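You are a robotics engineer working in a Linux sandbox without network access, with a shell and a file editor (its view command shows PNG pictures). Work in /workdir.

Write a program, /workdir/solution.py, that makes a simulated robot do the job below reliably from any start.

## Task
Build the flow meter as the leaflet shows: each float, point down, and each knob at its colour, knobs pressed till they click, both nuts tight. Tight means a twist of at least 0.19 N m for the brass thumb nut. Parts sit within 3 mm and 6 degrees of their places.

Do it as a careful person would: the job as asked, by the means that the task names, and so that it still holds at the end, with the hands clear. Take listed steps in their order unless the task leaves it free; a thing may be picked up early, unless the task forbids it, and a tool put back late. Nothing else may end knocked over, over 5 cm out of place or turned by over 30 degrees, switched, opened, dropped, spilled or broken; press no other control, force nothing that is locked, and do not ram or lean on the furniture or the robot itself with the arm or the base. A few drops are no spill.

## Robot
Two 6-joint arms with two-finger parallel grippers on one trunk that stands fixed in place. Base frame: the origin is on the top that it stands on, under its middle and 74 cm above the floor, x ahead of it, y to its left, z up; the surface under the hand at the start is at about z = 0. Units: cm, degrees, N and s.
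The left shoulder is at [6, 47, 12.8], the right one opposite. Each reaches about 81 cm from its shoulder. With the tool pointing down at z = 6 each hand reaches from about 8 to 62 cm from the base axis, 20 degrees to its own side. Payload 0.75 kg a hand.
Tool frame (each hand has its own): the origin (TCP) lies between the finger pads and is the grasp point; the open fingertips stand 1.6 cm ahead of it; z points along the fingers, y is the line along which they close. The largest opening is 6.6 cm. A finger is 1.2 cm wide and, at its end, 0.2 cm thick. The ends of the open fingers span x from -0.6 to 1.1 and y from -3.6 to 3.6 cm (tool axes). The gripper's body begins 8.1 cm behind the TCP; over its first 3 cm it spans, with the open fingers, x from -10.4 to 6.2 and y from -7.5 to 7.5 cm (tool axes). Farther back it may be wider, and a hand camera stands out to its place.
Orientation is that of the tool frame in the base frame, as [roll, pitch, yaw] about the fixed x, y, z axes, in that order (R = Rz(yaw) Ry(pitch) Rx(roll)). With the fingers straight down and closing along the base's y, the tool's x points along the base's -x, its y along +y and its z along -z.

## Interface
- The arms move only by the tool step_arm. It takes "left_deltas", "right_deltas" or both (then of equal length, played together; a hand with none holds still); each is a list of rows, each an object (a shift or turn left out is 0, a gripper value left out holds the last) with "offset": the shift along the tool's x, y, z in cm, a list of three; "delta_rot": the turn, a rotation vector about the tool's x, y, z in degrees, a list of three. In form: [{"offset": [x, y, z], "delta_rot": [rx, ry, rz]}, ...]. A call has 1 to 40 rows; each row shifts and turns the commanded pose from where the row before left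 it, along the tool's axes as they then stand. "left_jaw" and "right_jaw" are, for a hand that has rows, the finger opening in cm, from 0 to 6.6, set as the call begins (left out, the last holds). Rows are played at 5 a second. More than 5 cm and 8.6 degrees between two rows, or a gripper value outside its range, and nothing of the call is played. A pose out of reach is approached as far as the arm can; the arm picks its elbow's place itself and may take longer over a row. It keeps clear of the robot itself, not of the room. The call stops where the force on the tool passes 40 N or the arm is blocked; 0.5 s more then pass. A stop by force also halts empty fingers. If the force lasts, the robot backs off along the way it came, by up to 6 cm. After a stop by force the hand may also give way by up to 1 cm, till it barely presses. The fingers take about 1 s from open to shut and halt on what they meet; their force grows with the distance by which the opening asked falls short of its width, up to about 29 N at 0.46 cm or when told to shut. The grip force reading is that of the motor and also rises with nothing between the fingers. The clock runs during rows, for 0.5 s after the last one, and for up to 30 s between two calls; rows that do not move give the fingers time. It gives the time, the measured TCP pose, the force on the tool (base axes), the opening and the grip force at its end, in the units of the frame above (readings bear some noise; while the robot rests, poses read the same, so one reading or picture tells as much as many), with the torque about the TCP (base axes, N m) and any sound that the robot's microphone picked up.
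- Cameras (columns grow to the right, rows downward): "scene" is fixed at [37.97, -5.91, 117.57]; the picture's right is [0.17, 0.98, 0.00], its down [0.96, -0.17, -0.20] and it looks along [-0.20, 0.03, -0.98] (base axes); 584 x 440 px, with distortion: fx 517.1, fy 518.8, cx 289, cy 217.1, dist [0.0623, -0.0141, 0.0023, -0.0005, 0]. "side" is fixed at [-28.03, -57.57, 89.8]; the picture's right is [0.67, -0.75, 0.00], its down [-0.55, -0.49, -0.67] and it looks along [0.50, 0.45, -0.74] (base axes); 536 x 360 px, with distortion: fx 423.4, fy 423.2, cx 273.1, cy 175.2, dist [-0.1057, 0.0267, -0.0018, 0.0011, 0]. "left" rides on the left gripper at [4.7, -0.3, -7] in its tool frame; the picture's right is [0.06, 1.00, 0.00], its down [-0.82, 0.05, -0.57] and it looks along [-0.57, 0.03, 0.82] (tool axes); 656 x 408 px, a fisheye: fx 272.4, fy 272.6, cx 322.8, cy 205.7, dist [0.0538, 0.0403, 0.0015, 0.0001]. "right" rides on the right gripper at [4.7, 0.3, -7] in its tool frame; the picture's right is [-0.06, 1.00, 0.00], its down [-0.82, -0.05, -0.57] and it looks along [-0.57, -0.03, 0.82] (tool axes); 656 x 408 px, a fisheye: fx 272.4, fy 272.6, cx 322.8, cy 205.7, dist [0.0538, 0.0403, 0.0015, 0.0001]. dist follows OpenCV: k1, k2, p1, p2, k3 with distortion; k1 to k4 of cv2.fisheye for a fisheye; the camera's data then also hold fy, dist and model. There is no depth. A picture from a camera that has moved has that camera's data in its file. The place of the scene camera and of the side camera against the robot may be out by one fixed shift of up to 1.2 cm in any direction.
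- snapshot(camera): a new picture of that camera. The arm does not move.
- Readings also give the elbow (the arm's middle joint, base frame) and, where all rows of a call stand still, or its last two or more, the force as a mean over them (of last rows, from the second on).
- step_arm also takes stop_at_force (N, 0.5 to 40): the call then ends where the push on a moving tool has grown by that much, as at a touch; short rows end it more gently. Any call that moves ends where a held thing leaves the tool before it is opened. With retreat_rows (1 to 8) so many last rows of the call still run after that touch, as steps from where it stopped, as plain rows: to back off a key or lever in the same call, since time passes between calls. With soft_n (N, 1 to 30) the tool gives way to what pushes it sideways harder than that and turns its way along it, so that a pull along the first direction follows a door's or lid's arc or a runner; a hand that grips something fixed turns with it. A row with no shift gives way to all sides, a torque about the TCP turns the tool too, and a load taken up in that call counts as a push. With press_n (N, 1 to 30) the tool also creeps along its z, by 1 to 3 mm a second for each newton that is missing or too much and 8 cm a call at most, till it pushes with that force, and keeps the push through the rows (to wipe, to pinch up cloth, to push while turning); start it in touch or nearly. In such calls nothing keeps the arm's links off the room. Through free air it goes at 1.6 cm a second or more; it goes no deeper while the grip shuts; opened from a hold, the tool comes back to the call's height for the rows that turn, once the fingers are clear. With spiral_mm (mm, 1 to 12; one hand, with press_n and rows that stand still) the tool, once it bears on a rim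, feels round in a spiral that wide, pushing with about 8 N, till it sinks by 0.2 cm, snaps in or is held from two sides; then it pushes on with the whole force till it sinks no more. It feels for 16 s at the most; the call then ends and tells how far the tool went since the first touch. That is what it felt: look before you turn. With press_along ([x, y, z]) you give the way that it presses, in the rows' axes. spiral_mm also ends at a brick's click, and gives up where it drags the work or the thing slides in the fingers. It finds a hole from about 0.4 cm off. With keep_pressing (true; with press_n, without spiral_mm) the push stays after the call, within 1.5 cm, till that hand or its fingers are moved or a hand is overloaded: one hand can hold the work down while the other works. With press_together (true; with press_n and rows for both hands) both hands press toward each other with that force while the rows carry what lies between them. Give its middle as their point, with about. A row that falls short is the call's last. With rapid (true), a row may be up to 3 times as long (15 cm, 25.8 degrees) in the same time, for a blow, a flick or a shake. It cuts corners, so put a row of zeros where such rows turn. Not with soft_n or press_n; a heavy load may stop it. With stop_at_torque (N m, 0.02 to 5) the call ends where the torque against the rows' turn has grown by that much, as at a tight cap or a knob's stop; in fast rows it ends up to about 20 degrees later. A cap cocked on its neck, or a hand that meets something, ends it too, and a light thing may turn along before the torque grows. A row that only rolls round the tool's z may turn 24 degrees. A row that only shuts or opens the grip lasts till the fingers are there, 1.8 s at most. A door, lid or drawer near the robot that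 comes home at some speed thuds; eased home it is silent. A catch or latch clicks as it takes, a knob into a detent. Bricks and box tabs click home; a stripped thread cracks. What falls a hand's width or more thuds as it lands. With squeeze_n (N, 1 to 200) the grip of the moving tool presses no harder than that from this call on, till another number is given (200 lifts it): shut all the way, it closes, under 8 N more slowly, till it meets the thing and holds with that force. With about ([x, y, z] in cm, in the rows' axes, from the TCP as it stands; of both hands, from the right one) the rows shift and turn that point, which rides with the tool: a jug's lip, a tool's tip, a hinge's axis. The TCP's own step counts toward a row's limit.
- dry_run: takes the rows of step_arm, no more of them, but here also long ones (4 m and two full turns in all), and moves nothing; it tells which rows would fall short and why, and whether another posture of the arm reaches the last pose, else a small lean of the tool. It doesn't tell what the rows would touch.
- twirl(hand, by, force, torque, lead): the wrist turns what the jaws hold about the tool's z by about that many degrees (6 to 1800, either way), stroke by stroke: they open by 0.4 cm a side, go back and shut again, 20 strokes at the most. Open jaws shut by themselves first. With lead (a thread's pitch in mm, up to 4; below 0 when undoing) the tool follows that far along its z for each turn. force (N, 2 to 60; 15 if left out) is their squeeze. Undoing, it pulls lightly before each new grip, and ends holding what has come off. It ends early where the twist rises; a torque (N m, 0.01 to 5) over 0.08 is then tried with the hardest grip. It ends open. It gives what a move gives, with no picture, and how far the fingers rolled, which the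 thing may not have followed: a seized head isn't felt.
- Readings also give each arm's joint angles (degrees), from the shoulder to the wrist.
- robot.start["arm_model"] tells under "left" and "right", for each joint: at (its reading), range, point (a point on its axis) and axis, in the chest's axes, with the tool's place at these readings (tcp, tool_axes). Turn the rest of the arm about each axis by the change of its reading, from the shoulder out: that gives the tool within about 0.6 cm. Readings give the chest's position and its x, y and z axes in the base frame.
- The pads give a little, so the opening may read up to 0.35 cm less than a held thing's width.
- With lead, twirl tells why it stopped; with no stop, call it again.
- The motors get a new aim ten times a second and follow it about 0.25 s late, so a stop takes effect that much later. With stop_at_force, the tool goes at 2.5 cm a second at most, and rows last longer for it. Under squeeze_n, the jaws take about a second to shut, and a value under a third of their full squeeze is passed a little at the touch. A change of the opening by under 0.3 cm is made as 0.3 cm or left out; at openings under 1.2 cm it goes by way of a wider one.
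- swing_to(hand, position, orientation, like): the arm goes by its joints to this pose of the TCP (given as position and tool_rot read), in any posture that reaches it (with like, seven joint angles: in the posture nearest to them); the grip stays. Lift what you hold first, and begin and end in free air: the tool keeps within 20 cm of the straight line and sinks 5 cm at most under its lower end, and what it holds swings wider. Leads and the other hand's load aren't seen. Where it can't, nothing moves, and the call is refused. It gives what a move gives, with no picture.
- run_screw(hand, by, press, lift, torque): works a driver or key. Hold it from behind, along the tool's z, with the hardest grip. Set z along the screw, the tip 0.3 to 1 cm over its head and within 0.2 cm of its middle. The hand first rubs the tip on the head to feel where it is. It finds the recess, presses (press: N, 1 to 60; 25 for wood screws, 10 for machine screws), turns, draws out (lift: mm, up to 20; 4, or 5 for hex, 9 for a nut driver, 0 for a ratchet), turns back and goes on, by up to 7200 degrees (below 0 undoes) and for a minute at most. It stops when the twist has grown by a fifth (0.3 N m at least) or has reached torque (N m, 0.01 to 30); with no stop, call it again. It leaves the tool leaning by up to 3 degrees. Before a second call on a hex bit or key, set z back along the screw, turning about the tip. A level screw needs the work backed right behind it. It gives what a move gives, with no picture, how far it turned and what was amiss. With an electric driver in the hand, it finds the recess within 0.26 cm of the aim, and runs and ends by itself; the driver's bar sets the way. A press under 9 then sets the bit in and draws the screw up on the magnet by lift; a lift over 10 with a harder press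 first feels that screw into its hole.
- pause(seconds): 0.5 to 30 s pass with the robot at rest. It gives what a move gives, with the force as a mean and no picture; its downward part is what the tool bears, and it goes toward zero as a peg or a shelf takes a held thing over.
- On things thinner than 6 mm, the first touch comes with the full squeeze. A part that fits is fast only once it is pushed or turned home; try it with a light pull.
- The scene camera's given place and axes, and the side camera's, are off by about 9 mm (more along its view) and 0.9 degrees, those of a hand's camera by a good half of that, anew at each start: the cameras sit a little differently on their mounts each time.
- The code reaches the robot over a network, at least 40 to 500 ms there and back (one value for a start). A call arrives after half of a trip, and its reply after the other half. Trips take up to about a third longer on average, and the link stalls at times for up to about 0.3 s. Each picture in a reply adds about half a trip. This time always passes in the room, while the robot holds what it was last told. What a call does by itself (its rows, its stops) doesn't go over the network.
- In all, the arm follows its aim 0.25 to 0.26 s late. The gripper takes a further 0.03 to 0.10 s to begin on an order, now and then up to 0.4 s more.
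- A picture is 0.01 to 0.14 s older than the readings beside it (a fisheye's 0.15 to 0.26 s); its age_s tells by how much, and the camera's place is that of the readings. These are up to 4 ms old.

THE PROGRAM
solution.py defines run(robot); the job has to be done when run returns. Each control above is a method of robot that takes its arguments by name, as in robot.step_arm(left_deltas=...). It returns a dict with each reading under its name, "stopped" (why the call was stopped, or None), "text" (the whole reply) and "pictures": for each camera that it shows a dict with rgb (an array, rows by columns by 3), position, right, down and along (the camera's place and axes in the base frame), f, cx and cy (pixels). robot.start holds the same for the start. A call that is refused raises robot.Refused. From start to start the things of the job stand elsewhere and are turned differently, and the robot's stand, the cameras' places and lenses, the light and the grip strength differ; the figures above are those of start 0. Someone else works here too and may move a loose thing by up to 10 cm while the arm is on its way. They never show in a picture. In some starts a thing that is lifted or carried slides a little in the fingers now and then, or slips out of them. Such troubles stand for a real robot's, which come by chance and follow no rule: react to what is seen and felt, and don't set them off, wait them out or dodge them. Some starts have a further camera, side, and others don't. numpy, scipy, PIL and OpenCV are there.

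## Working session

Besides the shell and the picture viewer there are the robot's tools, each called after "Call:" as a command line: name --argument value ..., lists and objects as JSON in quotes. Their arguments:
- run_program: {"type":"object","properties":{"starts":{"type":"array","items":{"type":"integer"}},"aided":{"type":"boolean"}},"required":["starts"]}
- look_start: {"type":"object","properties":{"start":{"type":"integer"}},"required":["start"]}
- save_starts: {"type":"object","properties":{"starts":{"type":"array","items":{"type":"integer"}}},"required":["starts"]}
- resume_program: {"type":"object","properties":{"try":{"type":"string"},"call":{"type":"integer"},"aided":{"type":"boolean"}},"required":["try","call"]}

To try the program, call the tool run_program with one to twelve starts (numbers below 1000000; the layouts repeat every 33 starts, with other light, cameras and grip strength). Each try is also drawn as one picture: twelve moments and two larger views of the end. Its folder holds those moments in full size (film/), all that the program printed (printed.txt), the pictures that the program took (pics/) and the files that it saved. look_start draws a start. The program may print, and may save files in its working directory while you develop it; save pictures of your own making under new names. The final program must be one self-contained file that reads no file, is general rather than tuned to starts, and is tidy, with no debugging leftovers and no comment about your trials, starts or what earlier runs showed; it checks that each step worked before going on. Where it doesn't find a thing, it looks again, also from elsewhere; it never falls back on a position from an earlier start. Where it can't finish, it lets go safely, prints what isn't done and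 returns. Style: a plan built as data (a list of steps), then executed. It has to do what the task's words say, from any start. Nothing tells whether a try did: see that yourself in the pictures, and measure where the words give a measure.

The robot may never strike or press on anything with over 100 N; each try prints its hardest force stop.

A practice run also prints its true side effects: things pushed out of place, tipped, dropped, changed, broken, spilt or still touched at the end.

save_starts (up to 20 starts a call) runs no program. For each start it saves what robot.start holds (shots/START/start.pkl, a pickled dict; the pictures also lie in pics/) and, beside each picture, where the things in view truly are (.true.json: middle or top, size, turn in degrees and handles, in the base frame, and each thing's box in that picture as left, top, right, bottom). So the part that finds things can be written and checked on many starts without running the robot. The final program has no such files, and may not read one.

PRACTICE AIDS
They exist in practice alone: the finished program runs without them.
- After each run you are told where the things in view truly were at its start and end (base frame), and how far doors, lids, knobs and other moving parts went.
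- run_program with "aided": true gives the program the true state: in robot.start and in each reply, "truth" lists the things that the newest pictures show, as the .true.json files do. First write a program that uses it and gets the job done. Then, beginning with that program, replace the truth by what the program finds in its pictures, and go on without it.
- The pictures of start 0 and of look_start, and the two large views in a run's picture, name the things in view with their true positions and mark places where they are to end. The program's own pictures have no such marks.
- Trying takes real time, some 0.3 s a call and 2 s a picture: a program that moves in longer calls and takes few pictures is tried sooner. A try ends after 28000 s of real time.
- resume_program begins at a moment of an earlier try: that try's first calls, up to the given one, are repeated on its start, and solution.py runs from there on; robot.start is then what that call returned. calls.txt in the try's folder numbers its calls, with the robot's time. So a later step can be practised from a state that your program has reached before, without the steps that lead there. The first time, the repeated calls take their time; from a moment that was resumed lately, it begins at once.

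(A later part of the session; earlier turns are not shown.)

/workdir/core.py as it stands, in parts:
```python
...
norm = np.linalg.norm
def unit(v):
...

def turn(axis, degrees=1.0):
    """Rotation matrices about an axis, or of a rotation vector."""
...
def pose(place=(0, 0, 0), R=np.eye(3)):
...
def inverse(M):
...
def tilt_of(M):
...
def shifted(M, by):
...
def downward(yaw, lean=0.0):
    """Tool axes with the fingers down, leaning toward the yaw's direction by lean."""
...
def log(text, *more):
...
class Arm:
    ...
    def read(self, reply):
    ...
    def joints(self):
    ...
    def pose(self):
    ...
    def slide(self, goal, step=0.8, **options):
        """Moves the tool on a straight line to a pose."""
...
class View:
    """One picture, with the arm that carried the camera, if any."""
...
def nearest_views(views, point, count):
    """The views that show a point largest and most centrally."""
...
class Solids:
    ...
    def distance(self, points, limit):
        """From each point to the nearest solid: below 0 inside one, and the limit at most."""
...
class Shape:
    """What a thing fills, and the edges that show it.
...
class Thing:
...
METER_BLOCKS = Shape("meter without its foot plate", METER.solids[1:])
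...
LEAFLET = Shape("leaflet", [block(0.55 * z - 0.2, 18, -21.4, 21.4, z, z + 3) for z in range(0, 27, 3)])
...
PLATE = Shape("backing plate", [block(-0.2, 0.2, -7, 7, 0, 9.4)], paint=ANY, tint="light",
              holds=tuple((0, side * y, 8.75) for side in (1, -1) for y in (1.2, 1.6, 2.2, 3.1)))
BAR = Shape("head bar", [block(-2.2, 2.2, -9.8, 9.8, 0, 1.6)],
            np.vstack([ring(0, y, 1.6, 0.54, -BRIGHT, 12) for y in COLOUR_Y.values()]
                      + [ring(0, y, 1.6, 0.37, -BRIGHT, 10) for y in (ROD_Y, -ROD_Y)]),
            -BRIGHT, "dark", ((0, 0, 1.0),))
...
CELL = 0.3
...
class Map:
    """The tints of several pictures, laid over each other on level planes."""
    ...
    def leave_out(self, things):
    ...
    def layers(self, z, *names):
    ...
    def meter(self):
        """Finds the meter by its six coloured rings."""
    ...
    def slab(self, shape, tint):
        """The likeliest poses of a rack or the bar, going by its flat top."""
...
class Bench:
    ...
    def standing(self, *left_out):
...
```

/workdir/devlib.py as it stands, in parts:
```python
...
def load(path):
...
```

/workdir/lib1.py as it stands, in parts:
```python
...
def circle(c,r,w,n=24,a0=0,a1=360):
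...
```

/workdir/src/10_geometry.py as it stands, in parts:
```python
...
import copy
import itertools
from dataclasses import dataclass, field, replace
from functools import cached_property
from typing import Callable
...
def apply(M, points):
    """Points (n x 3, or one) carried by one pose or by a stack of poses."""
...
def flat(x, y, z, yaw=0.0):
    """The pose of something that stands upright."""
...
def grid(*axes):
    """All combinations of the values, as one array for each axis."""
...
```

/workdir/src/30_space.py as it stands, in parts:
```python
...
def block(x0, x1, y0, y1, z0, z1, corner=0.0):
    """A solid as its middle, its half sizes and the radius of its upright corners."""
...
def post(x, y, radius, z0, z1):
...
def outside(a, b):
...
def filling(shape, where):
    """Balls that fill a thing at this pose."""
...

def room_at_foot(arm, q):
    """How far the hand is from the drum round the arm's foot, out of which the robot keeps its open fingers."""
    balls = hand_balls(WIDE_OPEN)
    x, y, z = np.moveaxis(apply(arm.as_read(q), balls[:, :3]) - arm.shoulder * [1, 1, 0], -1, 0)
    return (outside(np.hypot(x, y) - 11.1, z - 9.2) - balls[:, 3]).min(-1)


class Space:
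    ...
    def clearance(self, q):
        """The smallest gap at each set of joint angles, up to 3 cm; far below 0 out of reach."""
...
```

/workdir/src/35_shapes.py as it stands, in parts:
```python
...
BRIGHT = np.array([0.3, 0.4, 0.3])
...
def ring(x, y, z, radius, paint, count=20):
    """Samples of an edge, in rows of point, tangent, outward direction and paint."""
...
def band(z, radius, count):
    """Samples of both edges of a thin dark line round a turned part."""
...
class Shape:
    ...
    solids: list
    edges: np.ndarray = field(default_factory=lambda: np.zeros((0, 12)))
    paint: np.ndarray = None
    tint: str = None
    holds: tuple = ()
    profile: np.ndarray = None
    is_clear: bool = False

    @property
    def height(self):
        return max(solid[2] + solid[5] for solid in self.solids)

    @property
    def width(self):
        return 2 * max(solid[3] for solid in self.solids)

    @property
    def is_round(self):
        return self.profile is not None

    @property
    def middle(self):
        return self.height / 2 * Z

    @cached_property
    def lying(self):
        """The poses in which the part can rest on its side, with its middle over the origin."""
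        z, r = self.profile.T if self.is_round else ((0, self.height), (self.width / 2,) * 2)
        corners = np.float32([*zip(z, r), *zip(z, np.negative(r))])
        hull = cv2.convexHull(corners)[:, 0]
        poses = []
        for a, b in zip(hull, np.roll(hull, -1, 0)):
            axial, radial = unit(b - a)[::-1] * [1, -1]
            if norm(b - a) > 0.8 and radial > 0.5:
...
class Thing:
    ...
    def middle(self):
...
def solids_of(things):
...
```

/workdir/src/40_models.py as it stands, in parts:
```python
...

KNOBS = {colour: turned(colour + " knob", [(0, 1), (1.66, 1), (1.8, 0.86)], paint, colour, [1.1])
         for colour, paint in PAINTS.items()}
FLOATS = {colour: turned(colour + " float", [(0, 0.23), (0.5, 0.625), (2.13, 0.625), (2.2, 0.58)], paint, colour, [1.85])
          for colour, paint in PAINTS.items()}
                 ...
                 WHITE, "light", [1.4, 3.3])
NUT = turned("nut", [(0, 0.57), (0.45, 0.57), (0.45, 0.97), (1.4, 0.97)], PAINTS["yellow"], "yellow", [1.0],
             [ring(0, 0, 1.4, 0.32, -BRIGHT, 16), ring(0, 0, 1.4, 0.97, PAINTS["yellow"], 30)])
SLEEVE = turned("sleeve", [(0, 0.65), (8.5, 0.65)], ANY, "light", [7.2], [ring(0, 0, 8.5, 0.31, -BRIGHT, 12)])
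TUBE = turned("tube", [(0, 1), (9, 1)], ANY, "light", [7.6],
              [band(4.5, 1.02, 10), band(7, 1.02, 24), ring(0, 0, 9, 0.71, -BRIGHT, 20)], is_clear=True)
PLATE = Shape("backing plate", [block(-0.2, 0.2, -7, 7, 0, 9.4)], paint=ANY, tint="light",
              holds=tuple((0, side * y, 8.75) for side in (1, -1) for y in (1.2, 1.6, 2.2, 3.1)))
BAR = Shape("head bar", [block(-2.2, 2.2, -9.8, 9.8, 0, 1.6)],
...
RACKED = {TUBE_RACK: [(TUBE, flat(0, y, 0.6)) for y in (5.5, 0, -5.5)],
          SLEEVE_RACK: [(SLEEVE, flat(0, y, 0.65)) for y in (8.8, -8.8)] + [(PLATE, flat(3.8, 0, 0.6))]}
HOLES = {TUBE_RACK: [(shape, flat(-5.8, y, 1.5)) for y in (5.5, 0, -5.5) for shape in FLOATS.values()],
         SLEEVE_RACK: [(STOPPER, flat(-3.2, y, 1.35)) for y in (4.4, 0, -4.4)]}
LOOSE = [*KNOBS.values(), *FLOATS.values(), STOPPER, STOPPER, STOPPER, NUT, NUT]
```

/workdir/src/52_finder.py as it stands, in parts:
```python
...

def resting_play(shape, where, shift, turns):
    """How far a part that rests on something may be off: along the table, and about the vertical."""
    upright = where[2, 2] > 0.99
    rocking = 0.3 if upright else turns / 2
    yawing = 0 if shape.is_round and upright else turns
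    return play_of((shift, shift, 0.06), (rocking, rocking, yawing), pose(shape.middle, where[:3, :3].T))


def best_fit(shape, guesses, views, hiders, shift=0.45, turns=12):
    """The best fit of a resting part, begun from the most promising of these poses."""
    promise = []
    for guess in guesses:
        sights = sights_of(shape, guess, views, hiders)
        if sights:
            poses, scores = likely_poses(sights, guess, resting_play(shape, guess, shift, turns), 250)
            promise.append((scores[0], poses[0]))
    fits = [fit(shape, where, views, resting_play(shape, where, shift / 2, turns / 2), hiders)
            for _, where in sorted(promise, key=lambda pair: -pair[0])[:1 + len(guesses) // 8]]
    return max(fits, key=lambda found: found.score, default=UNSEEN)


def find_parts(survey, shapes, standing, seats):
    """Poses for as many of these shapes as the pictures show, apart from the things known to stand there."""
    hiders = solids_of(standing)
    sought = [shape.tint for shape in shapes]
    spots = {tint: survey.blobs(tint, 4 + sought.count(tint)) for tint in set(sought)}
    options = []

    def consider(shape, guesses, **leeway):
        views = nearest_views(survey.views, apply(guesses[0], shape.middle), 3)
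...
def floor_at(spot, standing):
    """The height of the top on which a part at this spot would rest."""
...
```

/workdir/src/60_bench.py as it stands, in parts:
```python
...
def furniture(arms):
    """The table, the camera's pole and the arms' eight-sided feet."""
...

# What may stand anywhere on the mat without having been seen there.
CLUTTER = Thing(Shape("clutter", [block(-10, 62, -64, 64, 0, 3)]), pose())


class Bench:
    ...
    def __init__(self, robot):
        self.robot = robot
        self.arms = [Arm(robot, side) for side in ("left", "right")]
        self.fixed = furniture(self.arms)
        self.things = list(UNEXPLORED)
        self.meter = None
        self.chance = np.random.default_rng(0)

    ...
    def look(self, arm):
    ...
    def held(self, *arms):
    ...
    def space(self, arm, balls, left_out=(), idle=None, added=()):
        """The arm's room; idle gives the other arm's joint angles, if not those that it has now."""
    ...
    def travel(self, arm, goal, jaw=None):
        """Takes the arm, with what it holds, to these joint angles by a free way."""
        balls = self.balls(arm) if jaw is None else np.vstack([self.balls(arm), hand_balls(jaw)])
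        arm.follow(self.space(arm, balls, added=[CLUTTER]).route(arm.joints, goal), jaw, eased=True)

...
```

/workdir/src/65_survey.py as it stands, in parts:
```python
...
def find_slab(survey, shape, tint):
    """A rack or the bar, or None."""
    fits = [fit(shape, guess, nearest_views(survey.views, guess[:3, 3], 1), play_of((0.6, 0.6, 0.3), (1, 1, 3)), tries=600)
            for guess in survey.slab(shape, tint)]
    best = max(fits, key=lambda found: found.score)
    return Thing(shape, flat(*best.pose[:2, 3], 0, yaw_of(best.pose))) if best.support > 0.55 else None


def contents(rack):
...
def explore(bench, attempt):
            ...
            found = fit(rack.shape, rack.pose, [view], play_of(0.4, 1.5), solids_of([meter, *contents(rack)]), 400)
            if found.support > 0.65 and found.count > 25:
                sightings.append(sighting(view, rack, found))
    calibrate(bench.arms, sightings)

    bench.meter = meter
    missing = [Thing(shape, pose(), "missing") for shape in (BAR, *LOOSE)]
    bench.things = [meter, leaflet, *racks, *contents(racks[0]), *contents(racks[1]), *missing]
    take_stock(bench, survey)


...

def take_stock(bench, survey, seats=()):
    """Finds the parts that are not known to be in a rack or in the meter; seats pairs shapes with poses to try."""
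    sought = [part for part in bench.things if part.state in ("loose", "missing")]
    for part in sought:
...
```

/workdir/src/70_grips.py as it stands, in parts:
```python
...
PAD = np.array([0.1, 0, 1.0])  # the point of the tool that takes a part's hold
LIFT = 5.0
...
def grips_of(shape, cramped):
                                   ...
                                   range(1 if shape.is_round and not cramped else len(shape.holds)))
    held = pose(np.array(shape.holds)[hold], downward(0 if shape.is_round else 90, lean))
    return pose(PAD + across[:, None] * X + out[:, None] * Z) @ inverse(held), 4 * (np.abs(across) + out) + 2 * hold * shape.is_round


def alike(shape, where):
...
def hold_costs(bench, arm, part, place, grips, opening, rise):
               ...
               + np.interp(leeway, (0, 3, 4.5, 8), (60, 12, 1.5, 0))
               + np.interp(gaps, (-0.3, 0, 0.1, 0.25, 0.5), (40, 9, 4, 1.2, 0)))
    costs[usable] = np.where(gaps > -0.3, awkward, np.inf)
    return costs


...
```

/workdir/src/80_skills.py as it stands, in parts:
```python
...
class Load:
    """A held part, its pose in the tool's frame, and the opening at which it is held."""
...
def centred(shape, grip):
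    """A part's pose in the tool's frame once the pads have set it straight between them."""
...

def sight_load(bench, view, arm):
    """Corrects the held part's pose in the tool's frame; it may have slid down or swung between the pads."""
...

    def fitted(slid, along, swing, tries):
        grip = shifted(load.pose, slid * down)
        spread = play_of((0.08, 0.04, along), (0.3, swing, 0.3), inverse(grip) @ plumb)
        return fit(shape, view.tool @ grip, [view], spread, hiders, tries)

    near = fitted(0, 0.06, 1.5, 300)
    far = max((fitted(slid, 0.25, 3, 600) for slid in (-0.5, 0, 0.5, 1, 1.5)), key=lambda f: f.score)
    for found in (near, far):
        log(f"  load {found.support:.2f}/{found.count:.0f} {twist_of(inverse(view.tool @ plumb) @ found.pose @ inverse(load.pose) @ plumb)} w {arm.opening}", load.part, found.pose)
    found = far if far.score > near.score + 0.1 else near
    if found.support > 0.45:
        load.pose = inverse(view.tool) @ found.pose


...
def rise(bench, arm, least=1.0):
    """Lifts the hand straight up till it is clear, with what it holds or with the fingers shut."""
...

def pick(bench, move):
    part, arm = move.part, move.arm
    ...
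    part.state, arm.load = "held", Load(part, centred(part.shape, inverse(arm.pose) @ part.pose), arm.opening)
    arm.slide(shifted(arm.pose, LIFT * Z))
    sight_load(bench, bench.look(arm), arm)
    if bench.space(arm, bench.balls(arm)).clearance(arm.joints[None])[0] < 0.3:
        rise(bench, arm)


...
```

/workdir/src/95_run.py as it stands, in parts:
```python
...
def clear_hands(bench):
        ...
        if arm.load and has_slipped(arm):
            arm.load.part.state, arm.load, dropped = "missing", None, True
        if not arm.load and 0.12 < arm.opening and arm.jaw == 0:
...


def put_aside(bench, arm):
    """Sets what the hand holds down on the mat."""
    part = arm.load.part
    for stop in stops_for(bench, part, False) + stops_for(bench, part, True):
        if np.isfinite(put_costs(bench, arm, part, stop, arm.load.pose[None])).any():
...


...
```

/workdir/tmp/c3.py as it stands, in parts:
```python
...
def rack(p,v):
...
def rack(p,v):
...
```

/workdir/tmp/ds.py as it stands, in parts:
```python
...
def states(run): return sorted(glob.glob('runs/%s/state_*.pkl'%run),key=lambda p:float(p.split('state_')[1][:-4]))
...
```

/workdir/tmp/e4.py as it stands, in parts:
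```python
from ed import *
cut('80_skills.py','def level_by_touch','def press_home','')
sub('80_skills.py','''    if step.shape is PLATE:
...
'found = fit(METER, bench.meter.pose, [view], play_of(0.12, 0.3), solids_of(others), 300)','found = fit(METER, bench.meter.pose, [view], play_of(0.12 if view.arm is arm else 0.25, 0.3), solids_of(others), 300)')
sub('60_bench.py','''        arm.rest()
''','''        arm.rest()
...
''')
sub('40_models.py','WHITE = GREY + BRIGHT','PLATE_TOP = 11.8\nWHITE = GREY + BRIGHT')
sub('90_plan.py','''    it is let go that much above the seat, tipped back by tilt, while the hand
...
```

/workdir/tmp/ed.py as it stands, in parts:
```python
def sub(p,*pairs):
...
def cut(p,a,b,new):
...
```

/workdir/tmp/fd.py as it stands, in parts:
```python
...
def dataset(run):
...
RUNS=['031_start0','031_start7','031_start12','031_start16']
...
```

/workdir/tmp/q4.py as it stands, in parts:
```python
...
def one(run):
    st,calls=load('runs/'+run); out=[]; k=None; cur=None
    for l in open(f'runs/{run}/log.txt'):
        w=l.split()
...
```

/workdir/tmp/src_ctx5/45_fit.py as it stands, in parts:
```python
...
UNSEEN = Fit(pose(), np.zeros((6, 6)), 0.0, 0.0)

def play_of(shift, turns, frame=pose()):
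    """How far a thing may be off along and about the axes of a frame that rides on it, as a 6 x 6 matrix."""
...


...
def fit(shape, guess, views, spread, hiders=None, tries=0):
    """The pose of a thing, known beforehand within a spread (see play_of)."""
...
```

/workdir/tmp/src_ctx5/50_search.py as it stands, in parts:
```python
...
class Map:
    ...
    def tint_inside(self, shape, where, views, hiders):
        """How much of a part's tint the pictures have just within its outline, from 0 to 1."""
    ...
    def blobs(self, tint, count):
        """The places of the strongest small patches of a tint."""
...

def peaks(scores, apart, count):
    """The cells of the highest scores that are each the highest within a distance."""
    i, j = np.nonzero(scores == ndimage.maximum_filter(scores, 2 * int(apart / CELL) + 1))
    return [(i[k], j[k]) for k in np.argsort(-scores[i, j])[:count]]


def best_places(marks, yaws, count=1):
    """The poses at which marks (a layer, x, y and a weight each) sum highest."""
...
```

```bash
cd /workdir/tmp && cat > e1.py <<'E'
from ed import *
sub('40_models.py','for y in (1.2, 1.6, 2.2, 3.1)))','for y in (1.0, 1.3, 1.6, 2.2, 3.1, 5.5)))')
sub('70_grips.py','''    held = pose(np.array(shape.holds)[hold], downward(0 if shape.is_round else 90, lean))
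    return pose(PAD + across[:, None] * X + out[:, None] * Z) @ inverse(held), 4 * (np.abs(across) + out) + 2 * hold * shape.is_round
''','''    held = pose(np.array(shape.holds)[hold], downward(0 if shape.is_round else 90, lean))
    risks = 4 * (np.abs(across) + out) + (2 * hold if shape.is_round else 0.12 * held[:, 1, 3]**2)
    return pose(PAD + across[:, None] * X + out[:, None] * Z) @ inverse(held), risks
''',
'''np.interp(gaps, (-0.3, 0, 0.1, 0.25, 0.5), (40, 9, 4, 1.2, 0)))
    costs[usable] = np.where(gaps > -0.3, awkward, np.inf)''','''np.interp(gaps, (-0.5, -0.3, 0, 0.1, 0.25, 0.5), (120, 40, 9, 4, 1.2, 0)))
    costs[usable] = np.where(gaps > -0.5, awkward, np.inf)''')
sub('30_space.py','''def room_at_foot(arm, q):''','''DRUM_RADIUS, DRUM_HEIGHT = 11.1, 9.2


def room_at_foot(arm, q):''','outside(np.hypot(x, y) - 11.1, z - 9.2)','outside(np.hypot(x, y) - DRUM_RADIUS, z - DRUM_HEIGHT)')
sub('60_bench.py','''
# What may stand anywhere on the mat without having been seen there.
CLUTTER = Thing(Shape("clutter", [block(-10, 62, -64, 64, 0, 3)]), pose())
''','''

def unseen(arms):
    """What a travelling hand keeps clear of besides: whatever may stand on the mat, and the drums round the feet."""
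    drums = [post(*arm.shoulder[:2], DRUM_RADIUS - 1.5, 0, DRUM_HEIGHT - 1.5) for arm in arms]
    return Thing(Shape("unseen things", [block(-10, 62, -64, 64, 0, 3), *drums]), pose())
''','        self.fixed = furniture(self.arms)\n','        self.fixed, self.unseen = furniture(self.arms), unseen(self.arms)\n','added=[CLUTTER]','added=[self.unseen]')
s=open('/workdir/src/80_skills.py').read().replace('CLUTTER','bench.unseen'); open('/workdir/src/80_skills.py','w').write(s)
sub('80_skills.py','''    def fitted(slid, along, swing, tries):
        grip = shifted(load.pose, slid * down)
        spread = play_of((0.08, 0.04, along), (0.3, swing, 0.3), inverse(grip) @ plumb)
        return fit(shape, view.tool @ grip, [view], spread, hiders, tries)

    near = fitted(0, 0.06, 1.5, 300)
    far = max((fitted(slid, 0.25, 3, 600) for slid in (-0.5, 0, 0.5, 1, 1.5)), key=lambda f: f.score)
''','''    def fitted(slid, swung, along=0.25, swing=3.0):
        grip = shifted(swung_by(load.pose, swung), slid * down)
        spread = play_of((0.08, 0.04, along), (0.3, swing, 0.3), inverse(grip) @ plumb)
        return fit(shape, view.tool @ grip, [view], spread, hiders, 500)

    near = fitted(0, 0, 0.06, 1.5)
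    far = best_of(fitted(slid, 0) for slid in (-0.5, 0, 0.5, 1, 1.5))
    if max(near.support, far.support) < 0.5:
        far = best_of([far, *(fitted(slid, swung, 0.3, 4) for slid in (0, 0.8) for swung in range(-60, 61, 10))])
''','''def sight_load(''','''def swung_by(grip, angle):
    return pose(PAD, turn(Y, angle)) @ pose(-PAD) @ grip


def sight_load(''',
'''    arm.slide(shifted(arm.pose, LIFT * Z))
    sight_load(bench, bench.look(arm), arm)
    if bench.space(arm, bench.balls(arm)).clearance(arm.joints[None])[0] < 0.3:
        rise(bench, arm)
''','''    draw_from_foot(arm)
    arm.slide(shifted(arm.pose, LIFT * Z))
    sight_load(bench, bench.look(arm), arm)
    if bench.space(arm, bench.balls(arm)).clearance(arm.joints[None])[0] < 0.3:
        rise(bench, arm)
''','''def pick(bench, move):''','''def draw_from_foot(arm):
    """Draws a part that reaches into the drum round the arm's foot out of it, where it would catch on the way up."""
    balls = filling(arm.load.part.shape, arm.pose @ arm.load.pose)
    away = (balls[:, :3] - arm.shoulder) * [1, 1, 0]
    within = DRUM_RADIUS + balls[:, 3] - norm(away, axis=1)
    if within.max() > 1:
        arm.slide(shifted(arm.pose, within.max() * unit(away[within.argmax()]) + 0.6 * Z), step=0.4)


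def pick(bench, move):''')
sub('45_fit.py','''def play_of(''','''def best_of(fits):
    return max(fits, key=lambda found: found.score, default=UNSEEN)


def play_of(''')
E
python3 e1.py; cd ..; grep -n "key=lambda f: f.score\|key=lambda found: found.score" src/*.py
```

```text
src/45_fit.py:22:    return max(fits, key=lambda found: found.score, default=UNSEEN)
src/52_finder.py:23:    return max(fits, key=lambda found: found.score, default=UNSEEN)
src/65_survey.py:56:    best = max(fits, key=lambda found: found.score)
src/80_skills.py:327:    found = max((fit(PLATE, seat @ pose(R=turn(Y, lean)), [view], spread, hiders, 400) for lean in (0, 3)), key=lambda f: f.score)
src/95_run.py:44:            best = max(best, found, key=lambda f: f.score)
```

```bash
cd /workdir/tmp && cat > e2.py <<'E'
from ed import *
sub('52_finder.py','''    fits = [fit(shape, where, views, resting_play(shape, where, shift / 2, turns / 2), hiders)
            for _, where in sorted(promise, key=lambda pair: -pair[0])[:1 + len(guesses) // 8]]
    return max(fits, key=lambda found: found.score, default=UNSEEN)''','''    return best_of(fit(shape, where, views, resting_play(shape, where, shift / 2, turns / 2), hiders)
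                   for _, where in sorted(promise, key=lambda pair: -pair[0])[:1 + len(guesses) // 8])''')
sub('65_survey.py','''    fits = [fit(shape, guess, nearest_views(survey.views, guess[:3, 3], 1), play_of((0.6, 0.6, 0.3), (1, 1, 3)), tries=600)
            for guess in survey.slab(shape, tint)]
    best = max(fits, key=lambda found: found.score)''','''    spread = play_of((0.6, 0.6, 0.3), (1, 1, 3))
    best = best_of(fit(shape, guess, nearest_views(survey.views, guess[:3, 3], 1), spread, tries=600)
                   for guess in survey.slab(shape, tint))''')
sub('80_skills.py','found = max((fit(PLATE, seat @ pose(R=turn(Y, lean)), [view], spread, hiders, 400) for lean in (0, 3)), key=lambda f: f.score)','found = best_of(fit(PLATE, seat @ pose(R=turn(Y, lean)), [view], spread, hiders, 400) for lean in (0, 3))',
'''    if found.support > 0.45:
        load.pose = inverse(view.tool) @ found.pose''','''    if found.support > min(0.45, 0.2 + 2 * near.support):
        load.pose = inverse(view.tool) @ found.pose''')
sub('95_run.py','best = max(best, found, key=lambda f: f.score)','best = best_of([best, found])')
E
python3 e2.py; cd ..; python3 build.py; cat > tmp/q9.py <<'E'
from ds import *
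core.log=lambda t,*a: print(t)
b,k,n=[s for s in map(load_state,states('033_start74')) if s[1]==15][0]
st,calls=load('runs/033_start74'); arm=b.arms[1]; bar=[t for t in b.things if t.shape is BAR][0]
arm.read(calls[657][2]); bar.state='held'; arm.load=Load(bar,centred(BAR,inverse(arm.pose)@bar.pose@pose((.1,0,.1))),4.37)
for c in (661,665,668,679):
    arm.read(calls[c-2][2]); v=View(calls[c-1][2]['pictures']['right'],arm); t=time.time(); sight_load(b,v,arm); print(c,tilt_of(arm.pose@arm.load.pose),time.time()-t)
E
python3 tmp/q9.py; cd tmp; python3 p1.py 29 8 10
```

```text
  load 0.03/3 [ 0.04  0.03  0.01  0.01 -0.52  0.08] w 4.37
  load 0.61/71 [ -0.05   0.01  -0.2   -0.03 -22.68   0.04] w 4.37
661 22.40603597015801 1.1936252117156982
  load 0.02/2 [-0.01  0.   -0.01  0.   -0.11  0.01] w 4.37
  load 0.58/55 [  0.1    0.01  -0.05   0.12 -22.53  -0.15] w 4.37
665 44.09532231523718 1.0011801719665527
  load 0.12/11 [ 0.09 -0.   -0.01  0.06  2.04 -0.08] w 4.37
  load 0.60/57 [-0.05 -0.    0.06 -0.22 11.09  0.2 ] w 4.37
668 34.328874092162366 0.24747252464294434
  load 0.61/58 [-0.02 -0.01 -0.02 -0.18 -1.72  0.26] w 4.37
  load 0.61/58 [-0.02 -0.01 -0.03 -0.19 -1.74  0.25] w 4.37
679 35.80480733602858 0.17731380462646484
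29 [32 15]  st:R45,45/8 pl:R32,29/11 nu:L30,30/5 ? 14s
8 [22  0]  nu:R8,8/5 ? 5s
10 [27 15]  st:R30,30/4 pl:L27,24/6 ba:R0,0/4> nu:R0,0/4> ? 14s
```

```bash
cd /workdir && python3 tmp/dr.py 031_start0 031_start7 031_start12 031_start16 | grep -v "^{" | cut -c1-1100 | awk 'NR%3!=0'; cat tmp/rg.py
```

```text
031_start0
head bar 15,-8,0.8 t0; red float 49,15,0.6 t90; yellow float 31,18,0.6 t90; blue float 38,19,3.3 t0; red knob 10,14,0.9 t0; yellow knob 36,46,0.9 t0; blue knob 24,29,0.9 t180; backing plate 42,-22,6.9 t0; sleeve 46,-9,0.7 t90; sleeve 38,-24,6.5 t0; stopper 39,-13,1.0 t106; stopper 37,-2,1.2 t90; stopper 23,-3,2.3 t0; tube 41,28,3.2 t90; tube 38,11,4.5 t0; tube 43,20,5.1 t0
031_start7
head bar 7,-15,0.8 t0; red float 16,19,0.6 t90; yellow float 30,33,0.6 t90; blue float 26,42,0.6 t90; red knob 22,17,0.9 t0; yellow knob 29,36,0.9 t0; blue knob 2,-6,1.0 t90; backing plate 39,-18,5.3 t5; sleeve 33,-11,4.9 t0; sleeve 50,-19,0.6 t90; stopper 21,4,1.0 t106; stopper 12,2,1.2 t90; stopper 8,6,1.0 t106; tube 42,35,6.7 t0; tube 49,-14,1.0 t90; tube 40,12,1.0 t90
031_start12
head bar 24,-5,0.8 t0; red float 26,41,0.6 t90; yellow float 25,23,0.6 t90; blue float 28,37,0.6 t90; red knob 9,16,0.9 t0; yellow knob 24,26,0.9 t0; blue knob -6,-3,1.0 t90; backing plate 43,-16,6.1 t7; sleeve 38,-4,2.0 t110; sleeve 41,-17,6.5 t0; stopper 16,6,2.3 t0; stopper 28,-22,2.3 t0; stopper 25,-33,2.3 t0; tube 40,28,6.7 t0; tube 39,31,5.1 t0; tube 42,16,1.0 t90
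031_start16
head bar 13,-12,0.8 t0; red float 28,21,1.7 t180; yellow float 38,27,0.6 t90; blue float 36,19,1.1 t180; red knob 18,14,0.9 t180; yellow knob 18,43,0.9 t0; blue knob 10,34,0.9 t0; backing plate 38,2,1.4 t75; sleeve 29,-5,0.6 t90; sleeve 29,-25,5.7 t14; stopper 39,-17,2.3 t0; stopper 9,-4,2.3 t0; stopper 43,5,1.1 t90; tube 36,38,5.1 t0; tube 35,15,1.0 t90; tube 26,25,1.0 t90
# finder regression: python3 tmp/rg.py "exec" runs...
from ds import *
from multiprocessing import Pool
core.log=lambda *a: None
exec(sys.argv[1])
def one(run):
    S=states(run)
    if not S: return run+' no state'
    bench,k,n=load_state(S[0]); st,calls=load('runs/'+run); arms={a.side:a for a in bench.arms}; V=[]
    for i,(nm,kw,r) in enumerate(calls[:n]):
        if isinstance(r,str): continue
        if nm=='snapshot': V.append(View(r['pictures'][kw['camera']],arms[kw['camera']]))
        elif 'left_position' in r:
            for a in arms.values(): a.read(r)
    sv=Map(V); sv.leave_out([Thing(METER_BLOCKS,bench.meter.pose),*(t for t in bench.things if t.shape is LEAFLET)])
    sup={}; fp=core.find_parts
    def fp2(*a):
        r=fp(*a); sup.update({id(t.pose):f.support for t,f in r}); return r
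    core.find_parts=fp2; t0=time.time(); take_stock(bench,sv); core.find_parts=fp
    m=bench.meter.pose[:3,3]; off=(m-np.array([round((m[0]-2)/5)*5+2,round(m[1]/5)*5,0]))*[1,1,0]
    T=TRUTH[int(run.split('start')[1])%33]; out=[]
    for p in bench.things:
        if p.state=='missing': out.append(p.shape.name+' MISSING')
        if p.state!='loose': continue
        if p.shape is NUT: out.append('nut %.2f'%sup[id(p.pose)]); continue
        C=[t for t in T if all(x in t['name'] for x in p.shape.name.split()) and 'holder' not in t['name']]
        e=min(norm(p.middle-off-t['centre']) for t in C) if C else -1
        if e>.3 or e<0 or p.shape is STOPPER or sup.get(id(p.pose),1)<.7: out.append('%s e%.2f s%.2f t%.0f'%(p.shape.name,e,sup.get(id(p.pose),0),tilt_of(p.pose)))
    return '%s %.0fs: '%(run,time.time()-t0)+', '.join(out)
if __name__=='__main__':
    with Pool(4) as p:
        for r in p.imap(one,sys.argv[2:]): print(r)
```

```bash
cd /workdir && python3 tmp/fd.py
```

```text
(no output)
```

View /workdir/tmp/o.png

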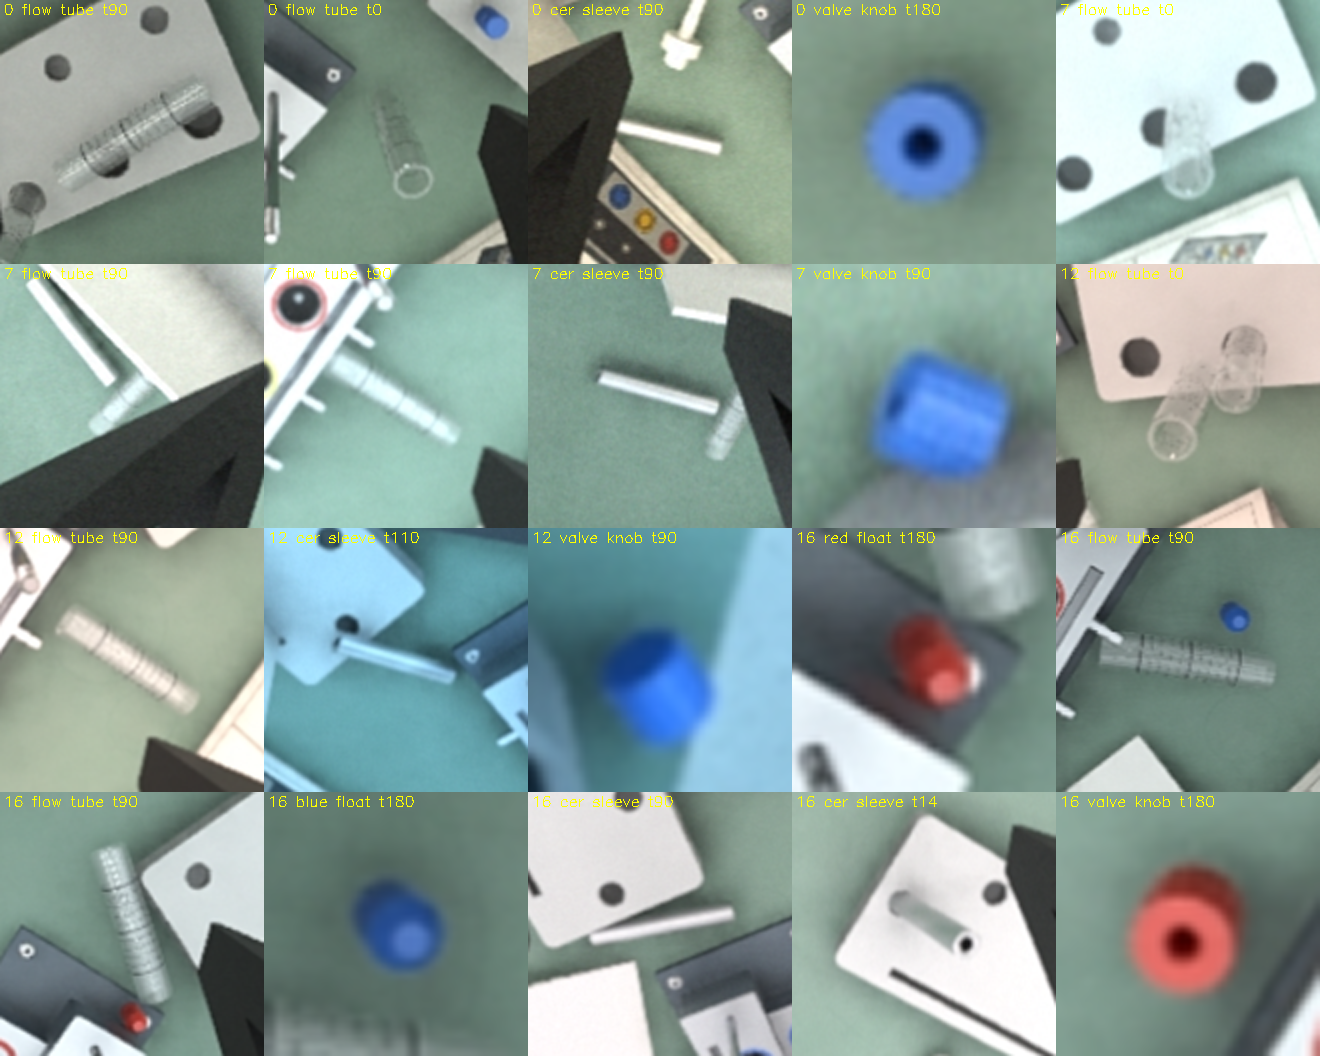

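```bash
cd /workdir && cat > tmp/q11.py <<'E'
from fd import *
rows=[]
for run in RUNS[:3]:
    b,V,T=dataset(run); V=V[:20]; sv=Map(V)
    for v,t in zip(V,sv.tints):
        g=np.log(cv2.GaussianBlur(v.rgb.astype(np.float32).mean(2),(0,0),.8)+10); e=np.hypot(*np.gradient(g)); t['busy']=np.uint8(255*np.clip(e/np.median(e[e>0])/4-.4,0,1))
    sv.leave_out([Thing(METER_BLOCKS,b.meter.pose),*(t for t in b.things if t.shape is LEAFLET)])
    L=sv.layers(1,'light','bare','busy'); L[1]=1-L[1]; ims=[]
    for l in L:
        im=cv2.cvtColor(np.uint8(255*l),cv2.COLOR_GRAY2BGR)
        for t in T:
            if 'tube' in t['name'] or 'sleeve' in t['name']: cv2.circle(im,(int((t['c'][1]+64)/CELL),int((t['c'][0]+8)/CELL)),1,(0,0,255),-1)
        ims.append(cv2.resize(im[100:,100:360],None,fx=1.7,fy=1.7))
    rows.append(np.hstack(ims))
cv2.imwrite('tmp/o.png',np.vstack(rows))
E
python3 tmp/q11.py
```

```text
(no output)
```

View /workdir/tmp/o.png

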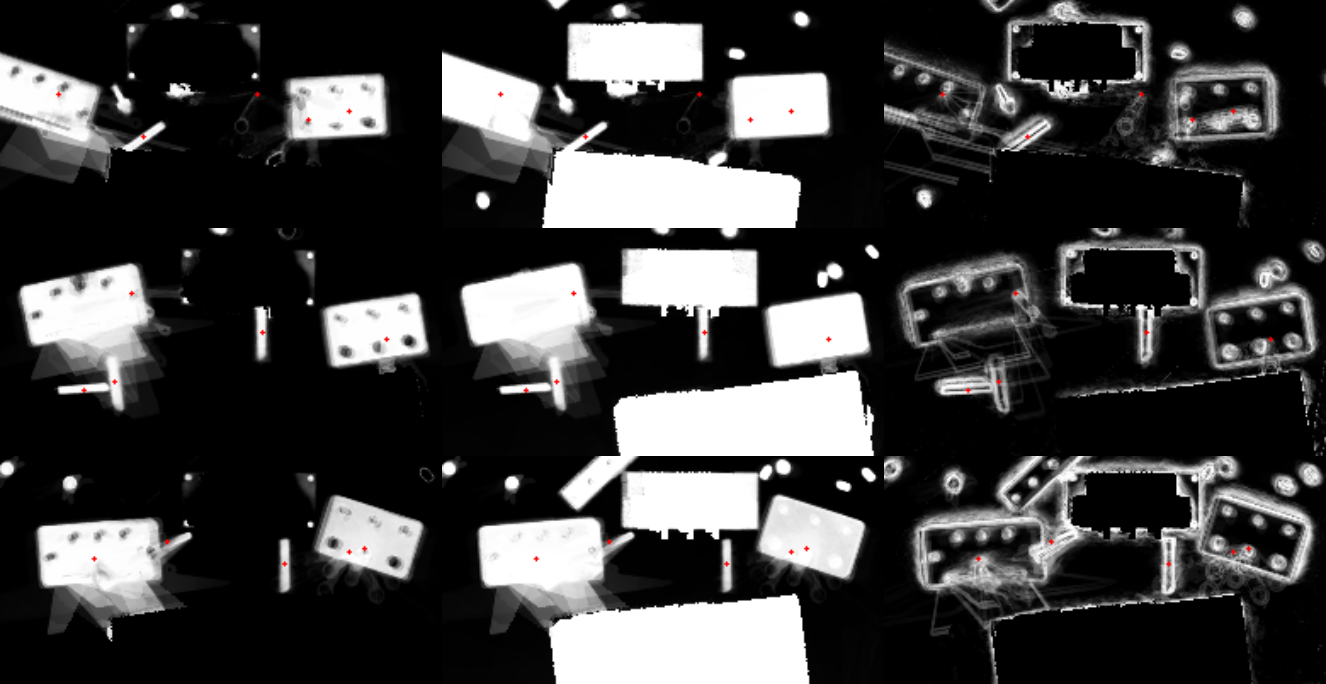

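```bash
cd /workdir/tmp && cat > e3.py <<'E'
from ed import *
cut('52_finder.py','def find_parts(',None,'''def floor_at(spot, solids):
    """The spot, moved to the top on which a part would rest there."""
    heights = np.arange(0.05, 4, 0.1)
    return spot * [1, 1, 0] + 0.1 * Z * np.sum(solids.distance(spot * [1, 1, 0] + heights[:, None] * Z, 1.0) < 0)


def toppled(shape, spot, step):
    """The ways in which a part may lie at a spot, at every so many degrees of yaw."""
    return [flat(*spot, yaw) @ rest for rest in shape.lying for yaw in range(0, 180 if shape.is_reversible else 360, step)]


class Finder:
    """Gathers the poses in which a map's pictures seem to show the sought parts, apart from the standing things."""

    def __init__(self, survey, sought, standing, seats):
        self.survey, self.sought, self.hiders = survey, sought, solids_of(standing)
        self.nooks = seats + [(shape, rack.pose @ where) for rack in standing if rack.shape in RACKED
                              for shape, where in RACKED[rack.shape] + HOLES[rack.shape]]
        self.options, self.spots = [], {}
        tints = [part.shape.tint for part in sought]
        for tint in sorted(set(tints), key=lambda tint: tint == "light"):
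            if tint == "light":
                survey.leave_out([rack for rack in standing if rack.shape in RACKED])
            self.spots[tint] = [floor_at(spot, self.hiders) for spot in survey.blobs(tint, 4 + tints.count(tint))]

    def consider(self, shape, guesses, shift):
        views = nearest_views(self.survey.views, apply(guesses[0], shape.middle), 3)
        found = best_fit(shape, guesses, views, self.hiders, shift)
        log(f"    option {shape.name} {found.support:.2f}/{found.count:.0f} {apply(found.pose, shape.middle)} t{tilt_of(found.pose):.0f}") if DEBUG else 0
        if found.support > 0.55 and (shape.is_clear or self.survey.tint_inside(shape, found.pose, views, self.hiders) > 0.35):
            self.options.append((Thing(shape, found.pose, "loose"), found))

    def chosen(self, least=0.0):
        """The best of the options that have this much support: one for each part, and one for each spot."""
        things, wanted = [], [part.shape for part in self.sought]
        for thing, found in sorted(self.options, key=lambda option: -option[1].score * (6 + max(option[1].pose[2, 2], 0))):
            if found.support > least and thing.shape in wanted and all(are_apart(thing, other) for other in things):
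                things.append(thing)
                wanted.remove(thing.shape)
        return things

    def try_upright(self, shape):
        for where in (where for kind, where in self.nooks if kind is shape):
            self.consider(shape, [where], 0.1)
        for spot in self.spots[shape.tint] if shape in LOOSE else ():
            self.consider(shape, [pose(spot)], 0.45)

    def try_fallen(self, shape):
        sure = self.chosen(SURE)
        for spot in self.spots[shape.tint] if shape in LOOSE else ():
            if all(norm((thing.middle - spot)[:2]) > 1.2 for thing in sure):
                self.consider(shape, toppled(shape, spot, 30), 0.6)
                self.consider(shape, [shape.flipped(pose(spot))], 0.45)
        for where in self.survey.ridges(shape) if shape.is_reversible else ():
            self.consider(shape, [where], 0.6)

    def try_beneath(self, shape):
        """Looks round where a part was last known, for one that its tint does not give away."""
        for part in (part for part in self.sought if part.shape is shape and shape.is_round and part.pose[:2, 3].any()):
            spots = [floor_at(part.middle + (x, y, 0), self.hiders) for x, y in zip(*grid(*[np.arange(-4.5, 5, 1.5)] * 2))]
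            spots.sort(key=lambda spot: norm((spot - part.middle)[:2]))
            self.consider(shape, [pose(spot) for spot in spots], 0.5)
            if any(spot[2] > 1 for spot in spots):
                self.consider(shape, [where for spot in spots if spot[2] > 1 for where in toppled(shape, spot, 30)], 0.5)

    def find(self):
        for attempt in (self.try_upright, self.try_fallen, self.try_beneath):
            lacking = Counter(part.shape for part in self.sought) - Counter(thing.shape for thing in self.chosen(SURE))
            for shape in lacking:
                attempt(shape)
        return self.chosen()


def are_apart(a, b):
    return min(solids_of([b]).distance(a.middle, 9.0), solids_of([a]).distance(b.middle, 9.0)) > 0.3
''')
sub('52_finder.py','''def resting_play(''','''SURE = 0.68  # the support from which a find is not doubted
DEBUG = 0


def resting_play(''','upright = where[2, 2] > 0.99','upright = abs(where[2, 2]) > 0.99','hiders, shift=0.45, turns=12):','hiders, shift, turns=12):',
'[:1 + len(guesses) // 8])','[:min(1 + len(guesses) // 8, 8)])')
sub('50_search.py','''

def peaks(''','''
    def ridges(self, shape):
        """The likeliest poses of a rod that lies on the mat."""
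        layer = cv2.GaussianBlur(self.layers(shape.width / 2, shape.tint)[0], (0, 0), 0.8)
        end, beside = shape.height / 2 - 0.4, shape.width / 2 + 0.7
        marks = [(layer, x, y, weight) for x in np.linspace(-end, end, 8) for y, weight in ((0, 1), (beside, -0.5), (-beside, -0.5))]
        return [middle @ shape.lying[0] for middle in best_places(marks, np.arange(0, 180, 5), 6)]


def peaks(''')
sub('35_shapes.py','''    @cached_property
    def lying(self):''','''    @property
    def is_reversible(self):
        """Whether it is a plain rod, of which either end may be the top."""
        return self.is_round and len(self.profile) == 2

    def flipped(self, where):
        return where @ pose(self.height * Z, turn(X, 180))

    @cached_property
    def lying(self):''')
sub('40_models.py','paint, colour, [1.1])\n','paint, colour, [1.1, 0.7],\n                        [ring(0, 0, 0, 0.33, -BRIGHT, 20)])\n','paint, colour, [1.85])','paint, colour, [1.85, 1.2, 0.85])',
'''"yellow", [1.0],
             [ring(0, 0, 1.4, 0.32, -BRIGHT, 16), ring''','''"yellow", [1.0, 0.65],
             [*(ring(0, 0, z, 0.32, -BRIGHT, 16) for z in (0, 1.4)), ring''',
'[band(4.5, 1.02, 10), band(7,','[band(2, 1.02, 6), band(4.5, 1.02, 10), band(7,')
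cut('65_survey.py','def take_stock(',None,'''def take_stock(bench, survey, seats):
    """Finds the parts that are not known to be in a rack or in the meter; seats pairs shapes with poses to try."""
    sought = [part for part in bench.things if part.state in ("loose", "missing")]
    for part in sought:
        part.state = "missing"
    survey.leave_out([*bench.fixed[2:], *(thing for thing in bench.standing(bench.meter) if thing.shape not in RACKED)])
    for bar in (part for part in sought if part.shape is BAR):
        found = find_slab(survey, BAR, "dark")
        if found:
            bar.pose, bar.state = found.pose, "loose"
            survey.leave_out([bar])
    racked = [thing for rack in bench.things if rack.shape in RACKED for thing in contents(rack)]
    for found in Finder(survey, [part for part in sought if part.shape is not BAR], bench.standing(), seats).find():
        part = next(part for part in sought if part.shape is found.shape and part.state == "missing")
        is_racked = any(thing.shape is found.shape and norm(thing.middle - found.middle) < 0.5 for thing in racked)
        part.pose, part.state = found.pose, "racked" if is_racked else "loose"
    for part in sought:
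        log(f"stock {part.shape.name} {part.state} {part.middle} tilt {tilt_of(part.pose):.0f}", part, part.pose)
''')
sub('65_survey.py','    take_stock(bench, survey)\n','    take_stock(bench, survey, [])\n')
sub('10_geometry.py','import itertools\n','import itertools\nfrom collections import Counter\n')
sub('95_run.py','''            arm.load.part.state, arm.load, dropped = "missing", None, True''','''            part = arm.load.part
            part.pose, part.state, arm.load, dropped = arm.pose @ arm.load.pose, "missing", None, True''')
E
python3 e3.py; cd ..; python3 build.py; head -30 src/10_geometry.py; cat > tmp/fq.py <<'E'
# finder on the drop runs
from fd import *
from multiprocessing import Pool
import re
exec(sys.argv[1])
def one(run):
    b,V,T=dataset(run); out=[]
    if not hasattr(b,'unseen'): b.unseen=unseen(b.arms)
    if core.DEBUG: core.log=lambda t,*a: out.append(t) if 'option' in t and re.search(core.DEBUG,t) else 0
    D=[(l.split('DROP ')[1].split(' at ')[0],np.array(l.split('[')[1].split(']')[0].split(),float)) for l in open(f'runs/{run}/log.txt') if 'DROP' in l]
    for t in b.things:
        if t.state=='missing':
            for d in D:
                if d[0]==t.shape.name: t.pose=pose(d[1]-t.shape.middle); D=[e for e in D if e is not d]; break
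    sv=Map(V[:20]); sv.leave_out([Thing(METER_BLOCKS,b.meter.pose),*(t for t in b.things if t.shape is LEAFLET)]); t0=time.time()
    sup={}; ff=Finder.find
    def f2(s): r=ff(s); sup.update({id(t.pose):f for t,f in s.options}); return r
    Finder.find=f2; take_stock(b,sv,[]); Finder.find=ff; res=[]; used=[]
    for p in b.things:
        if p.state not in('loose','racked'): continue
        f=sup.get(id(p.pose),UNSEEN); C=[t for t in T if all(x in t['name'] for x in p.shape.name.split())]
        if not C: res.append('%s %s t%.0f s%.2f'%(p.shape.name,p.middle.round(),tilt_of(p.pose),f.support)); continue
        t=min(C,key=lambda t:norm(p.middle-t['c'])); e=norm(p.middle-t['c'])
        if e<2: used.append(id(t))
        if e>.45 or abs(tilt_of(p.pose)-t['tilt'])>10: res.append('BAD %s %s e%.1f t%.0f/%d s%.2f/%.0f'%(p.shape.name,p.middle.round(),e,tilt_of(p.pose),t['tilt'],f.support,f.count))
        elif p.shape not in LOOSE+[BAR]: res.append('ok %s t%d s%.2f'%(p.shape.name,t['tilt'],f.support))
    res+=['MISS %s %s t%d'%(t['name'].split()[-1],t['c'].round(1),t['tilt']) for t in T if id(t) not in used]
    return '\n'.join(out+['%s %.0fs: '%(run,time.time()-t0)+'; '.join(res)])
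if __name__=='__main__':
    with Pool(2) as p:
        for r in p.imap(one,sys.argv[2:] or RUNS): print(re.sub(r' +',' ',r))
E
python3 tmp/fq.py pass
```

```text
"""Builds the flow meter of the leaflet with two arms and their hand cameras.

Lengths are in cm and angles in degrees. A pose is a 4 x 4 matrix in the base
frame. Every part has its origin in the middle of its foot and its z up.
"""
import copy
import itertools
from collections import Counter
from dataclasses import dataclass, field, replace
from functools import cached_property
from typing import Callable

import cv2
import numpy as np
from scipy import ndimage
from scipy.sparse.csgraph import dijkstra
from scipy.spatial.transform import Rotation


class Trouble(Exception):
    """A step did not go as it should; the message tells how."""


class Lost(Trouble):
    """A thing is not where it was thought to be."""


# ---------------------------------------------------------------- geometry

X, Y, Z = np.eye(3)
031_start0 26s: ok sleeve t0 s0.74; ok sleeve t90 s0.57; BAD blue knob [25. 29. 1.] e0.2 t0/180 s0.78/104; nut [ 21. -56. 1.] t0 s0.66; nut [ 57. -27. 1.] t0 s0.57; MISS tube [41.8 27.8 3.2] t90; MISS tube [38.8 11.4 4.5] t0; MISS tube [43.3 20.4 5.1] t0; MISS plate [ 43.1 -22.3 6.9] t0
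031_start7 37s: ok sleeve t0 s0.75; BAD sleeve [40. 12. 1.] e24.0 t91/0 s0.58/69; BAD backing plate [ 39. -19. 5.] e0.7 t0/5 s0.00/0; BAD head bar [ 7. -15. 1.] e0.5 t0/0 s0.00/0; nut [ 2. -28. 1.] t0 s0.69; MISS tube [41.7 34.3 6.7] t0; MISS tube [ 49.2 -13.8 1. ] t90; MISS tube [40.3 12.2 1. ] t90; MISS sleeve [ 50.7 -19.3 0.6] t90; MISS knob [ 1.8 -6. 1. ] t90
031_start12 25s: ok sleeve t0 s0.74; nut [ 31. -39. 1.] t0 s0.82; nut [ 20. -43. 1.] t0 s0.69; MISS tube [38.9 27.7 6.7] t0; MISS tube [38.5 30.4 5.1] t0; MISS tube [41.1 16.3 1. ] t90; MISS sleeve [37.3 -4.4 2. ] t110; MISS plate [ 42.7 -16.4 6.1] t7; MISS knob [-7.1 -3.3 1. ] t90
031_start16 37s: BAD sleeve [26. 25. 1.] e30.4 t87/90 s0.64/120; ok sleeve t90 s0.63; BAD red knob [19. 14. 1.] e0.1 t1/180 s0.79/105; BAD red float [29. 21. 2.] e0.2 t0/180 s0.81/85; BAD blue float [36. 18. 1.] e0.1 t0/180 s0.86/91; nut [ 16. -14. 2.] t0 s0.79; nut [ 43. -34. 1.] t0 s0.59; MISS tube [36.2 37.2 5.1] t0; MISS tube [35.4 15.1 1. ] t90; MISS tube [25.8 24.9 1. ] t90; MISS stopper [43. 4.9 1.1] t90; MISS sleeve [ 29.4 -25.5 5.7] t14; MISS plate [38. 1.9 1.4] t75
```

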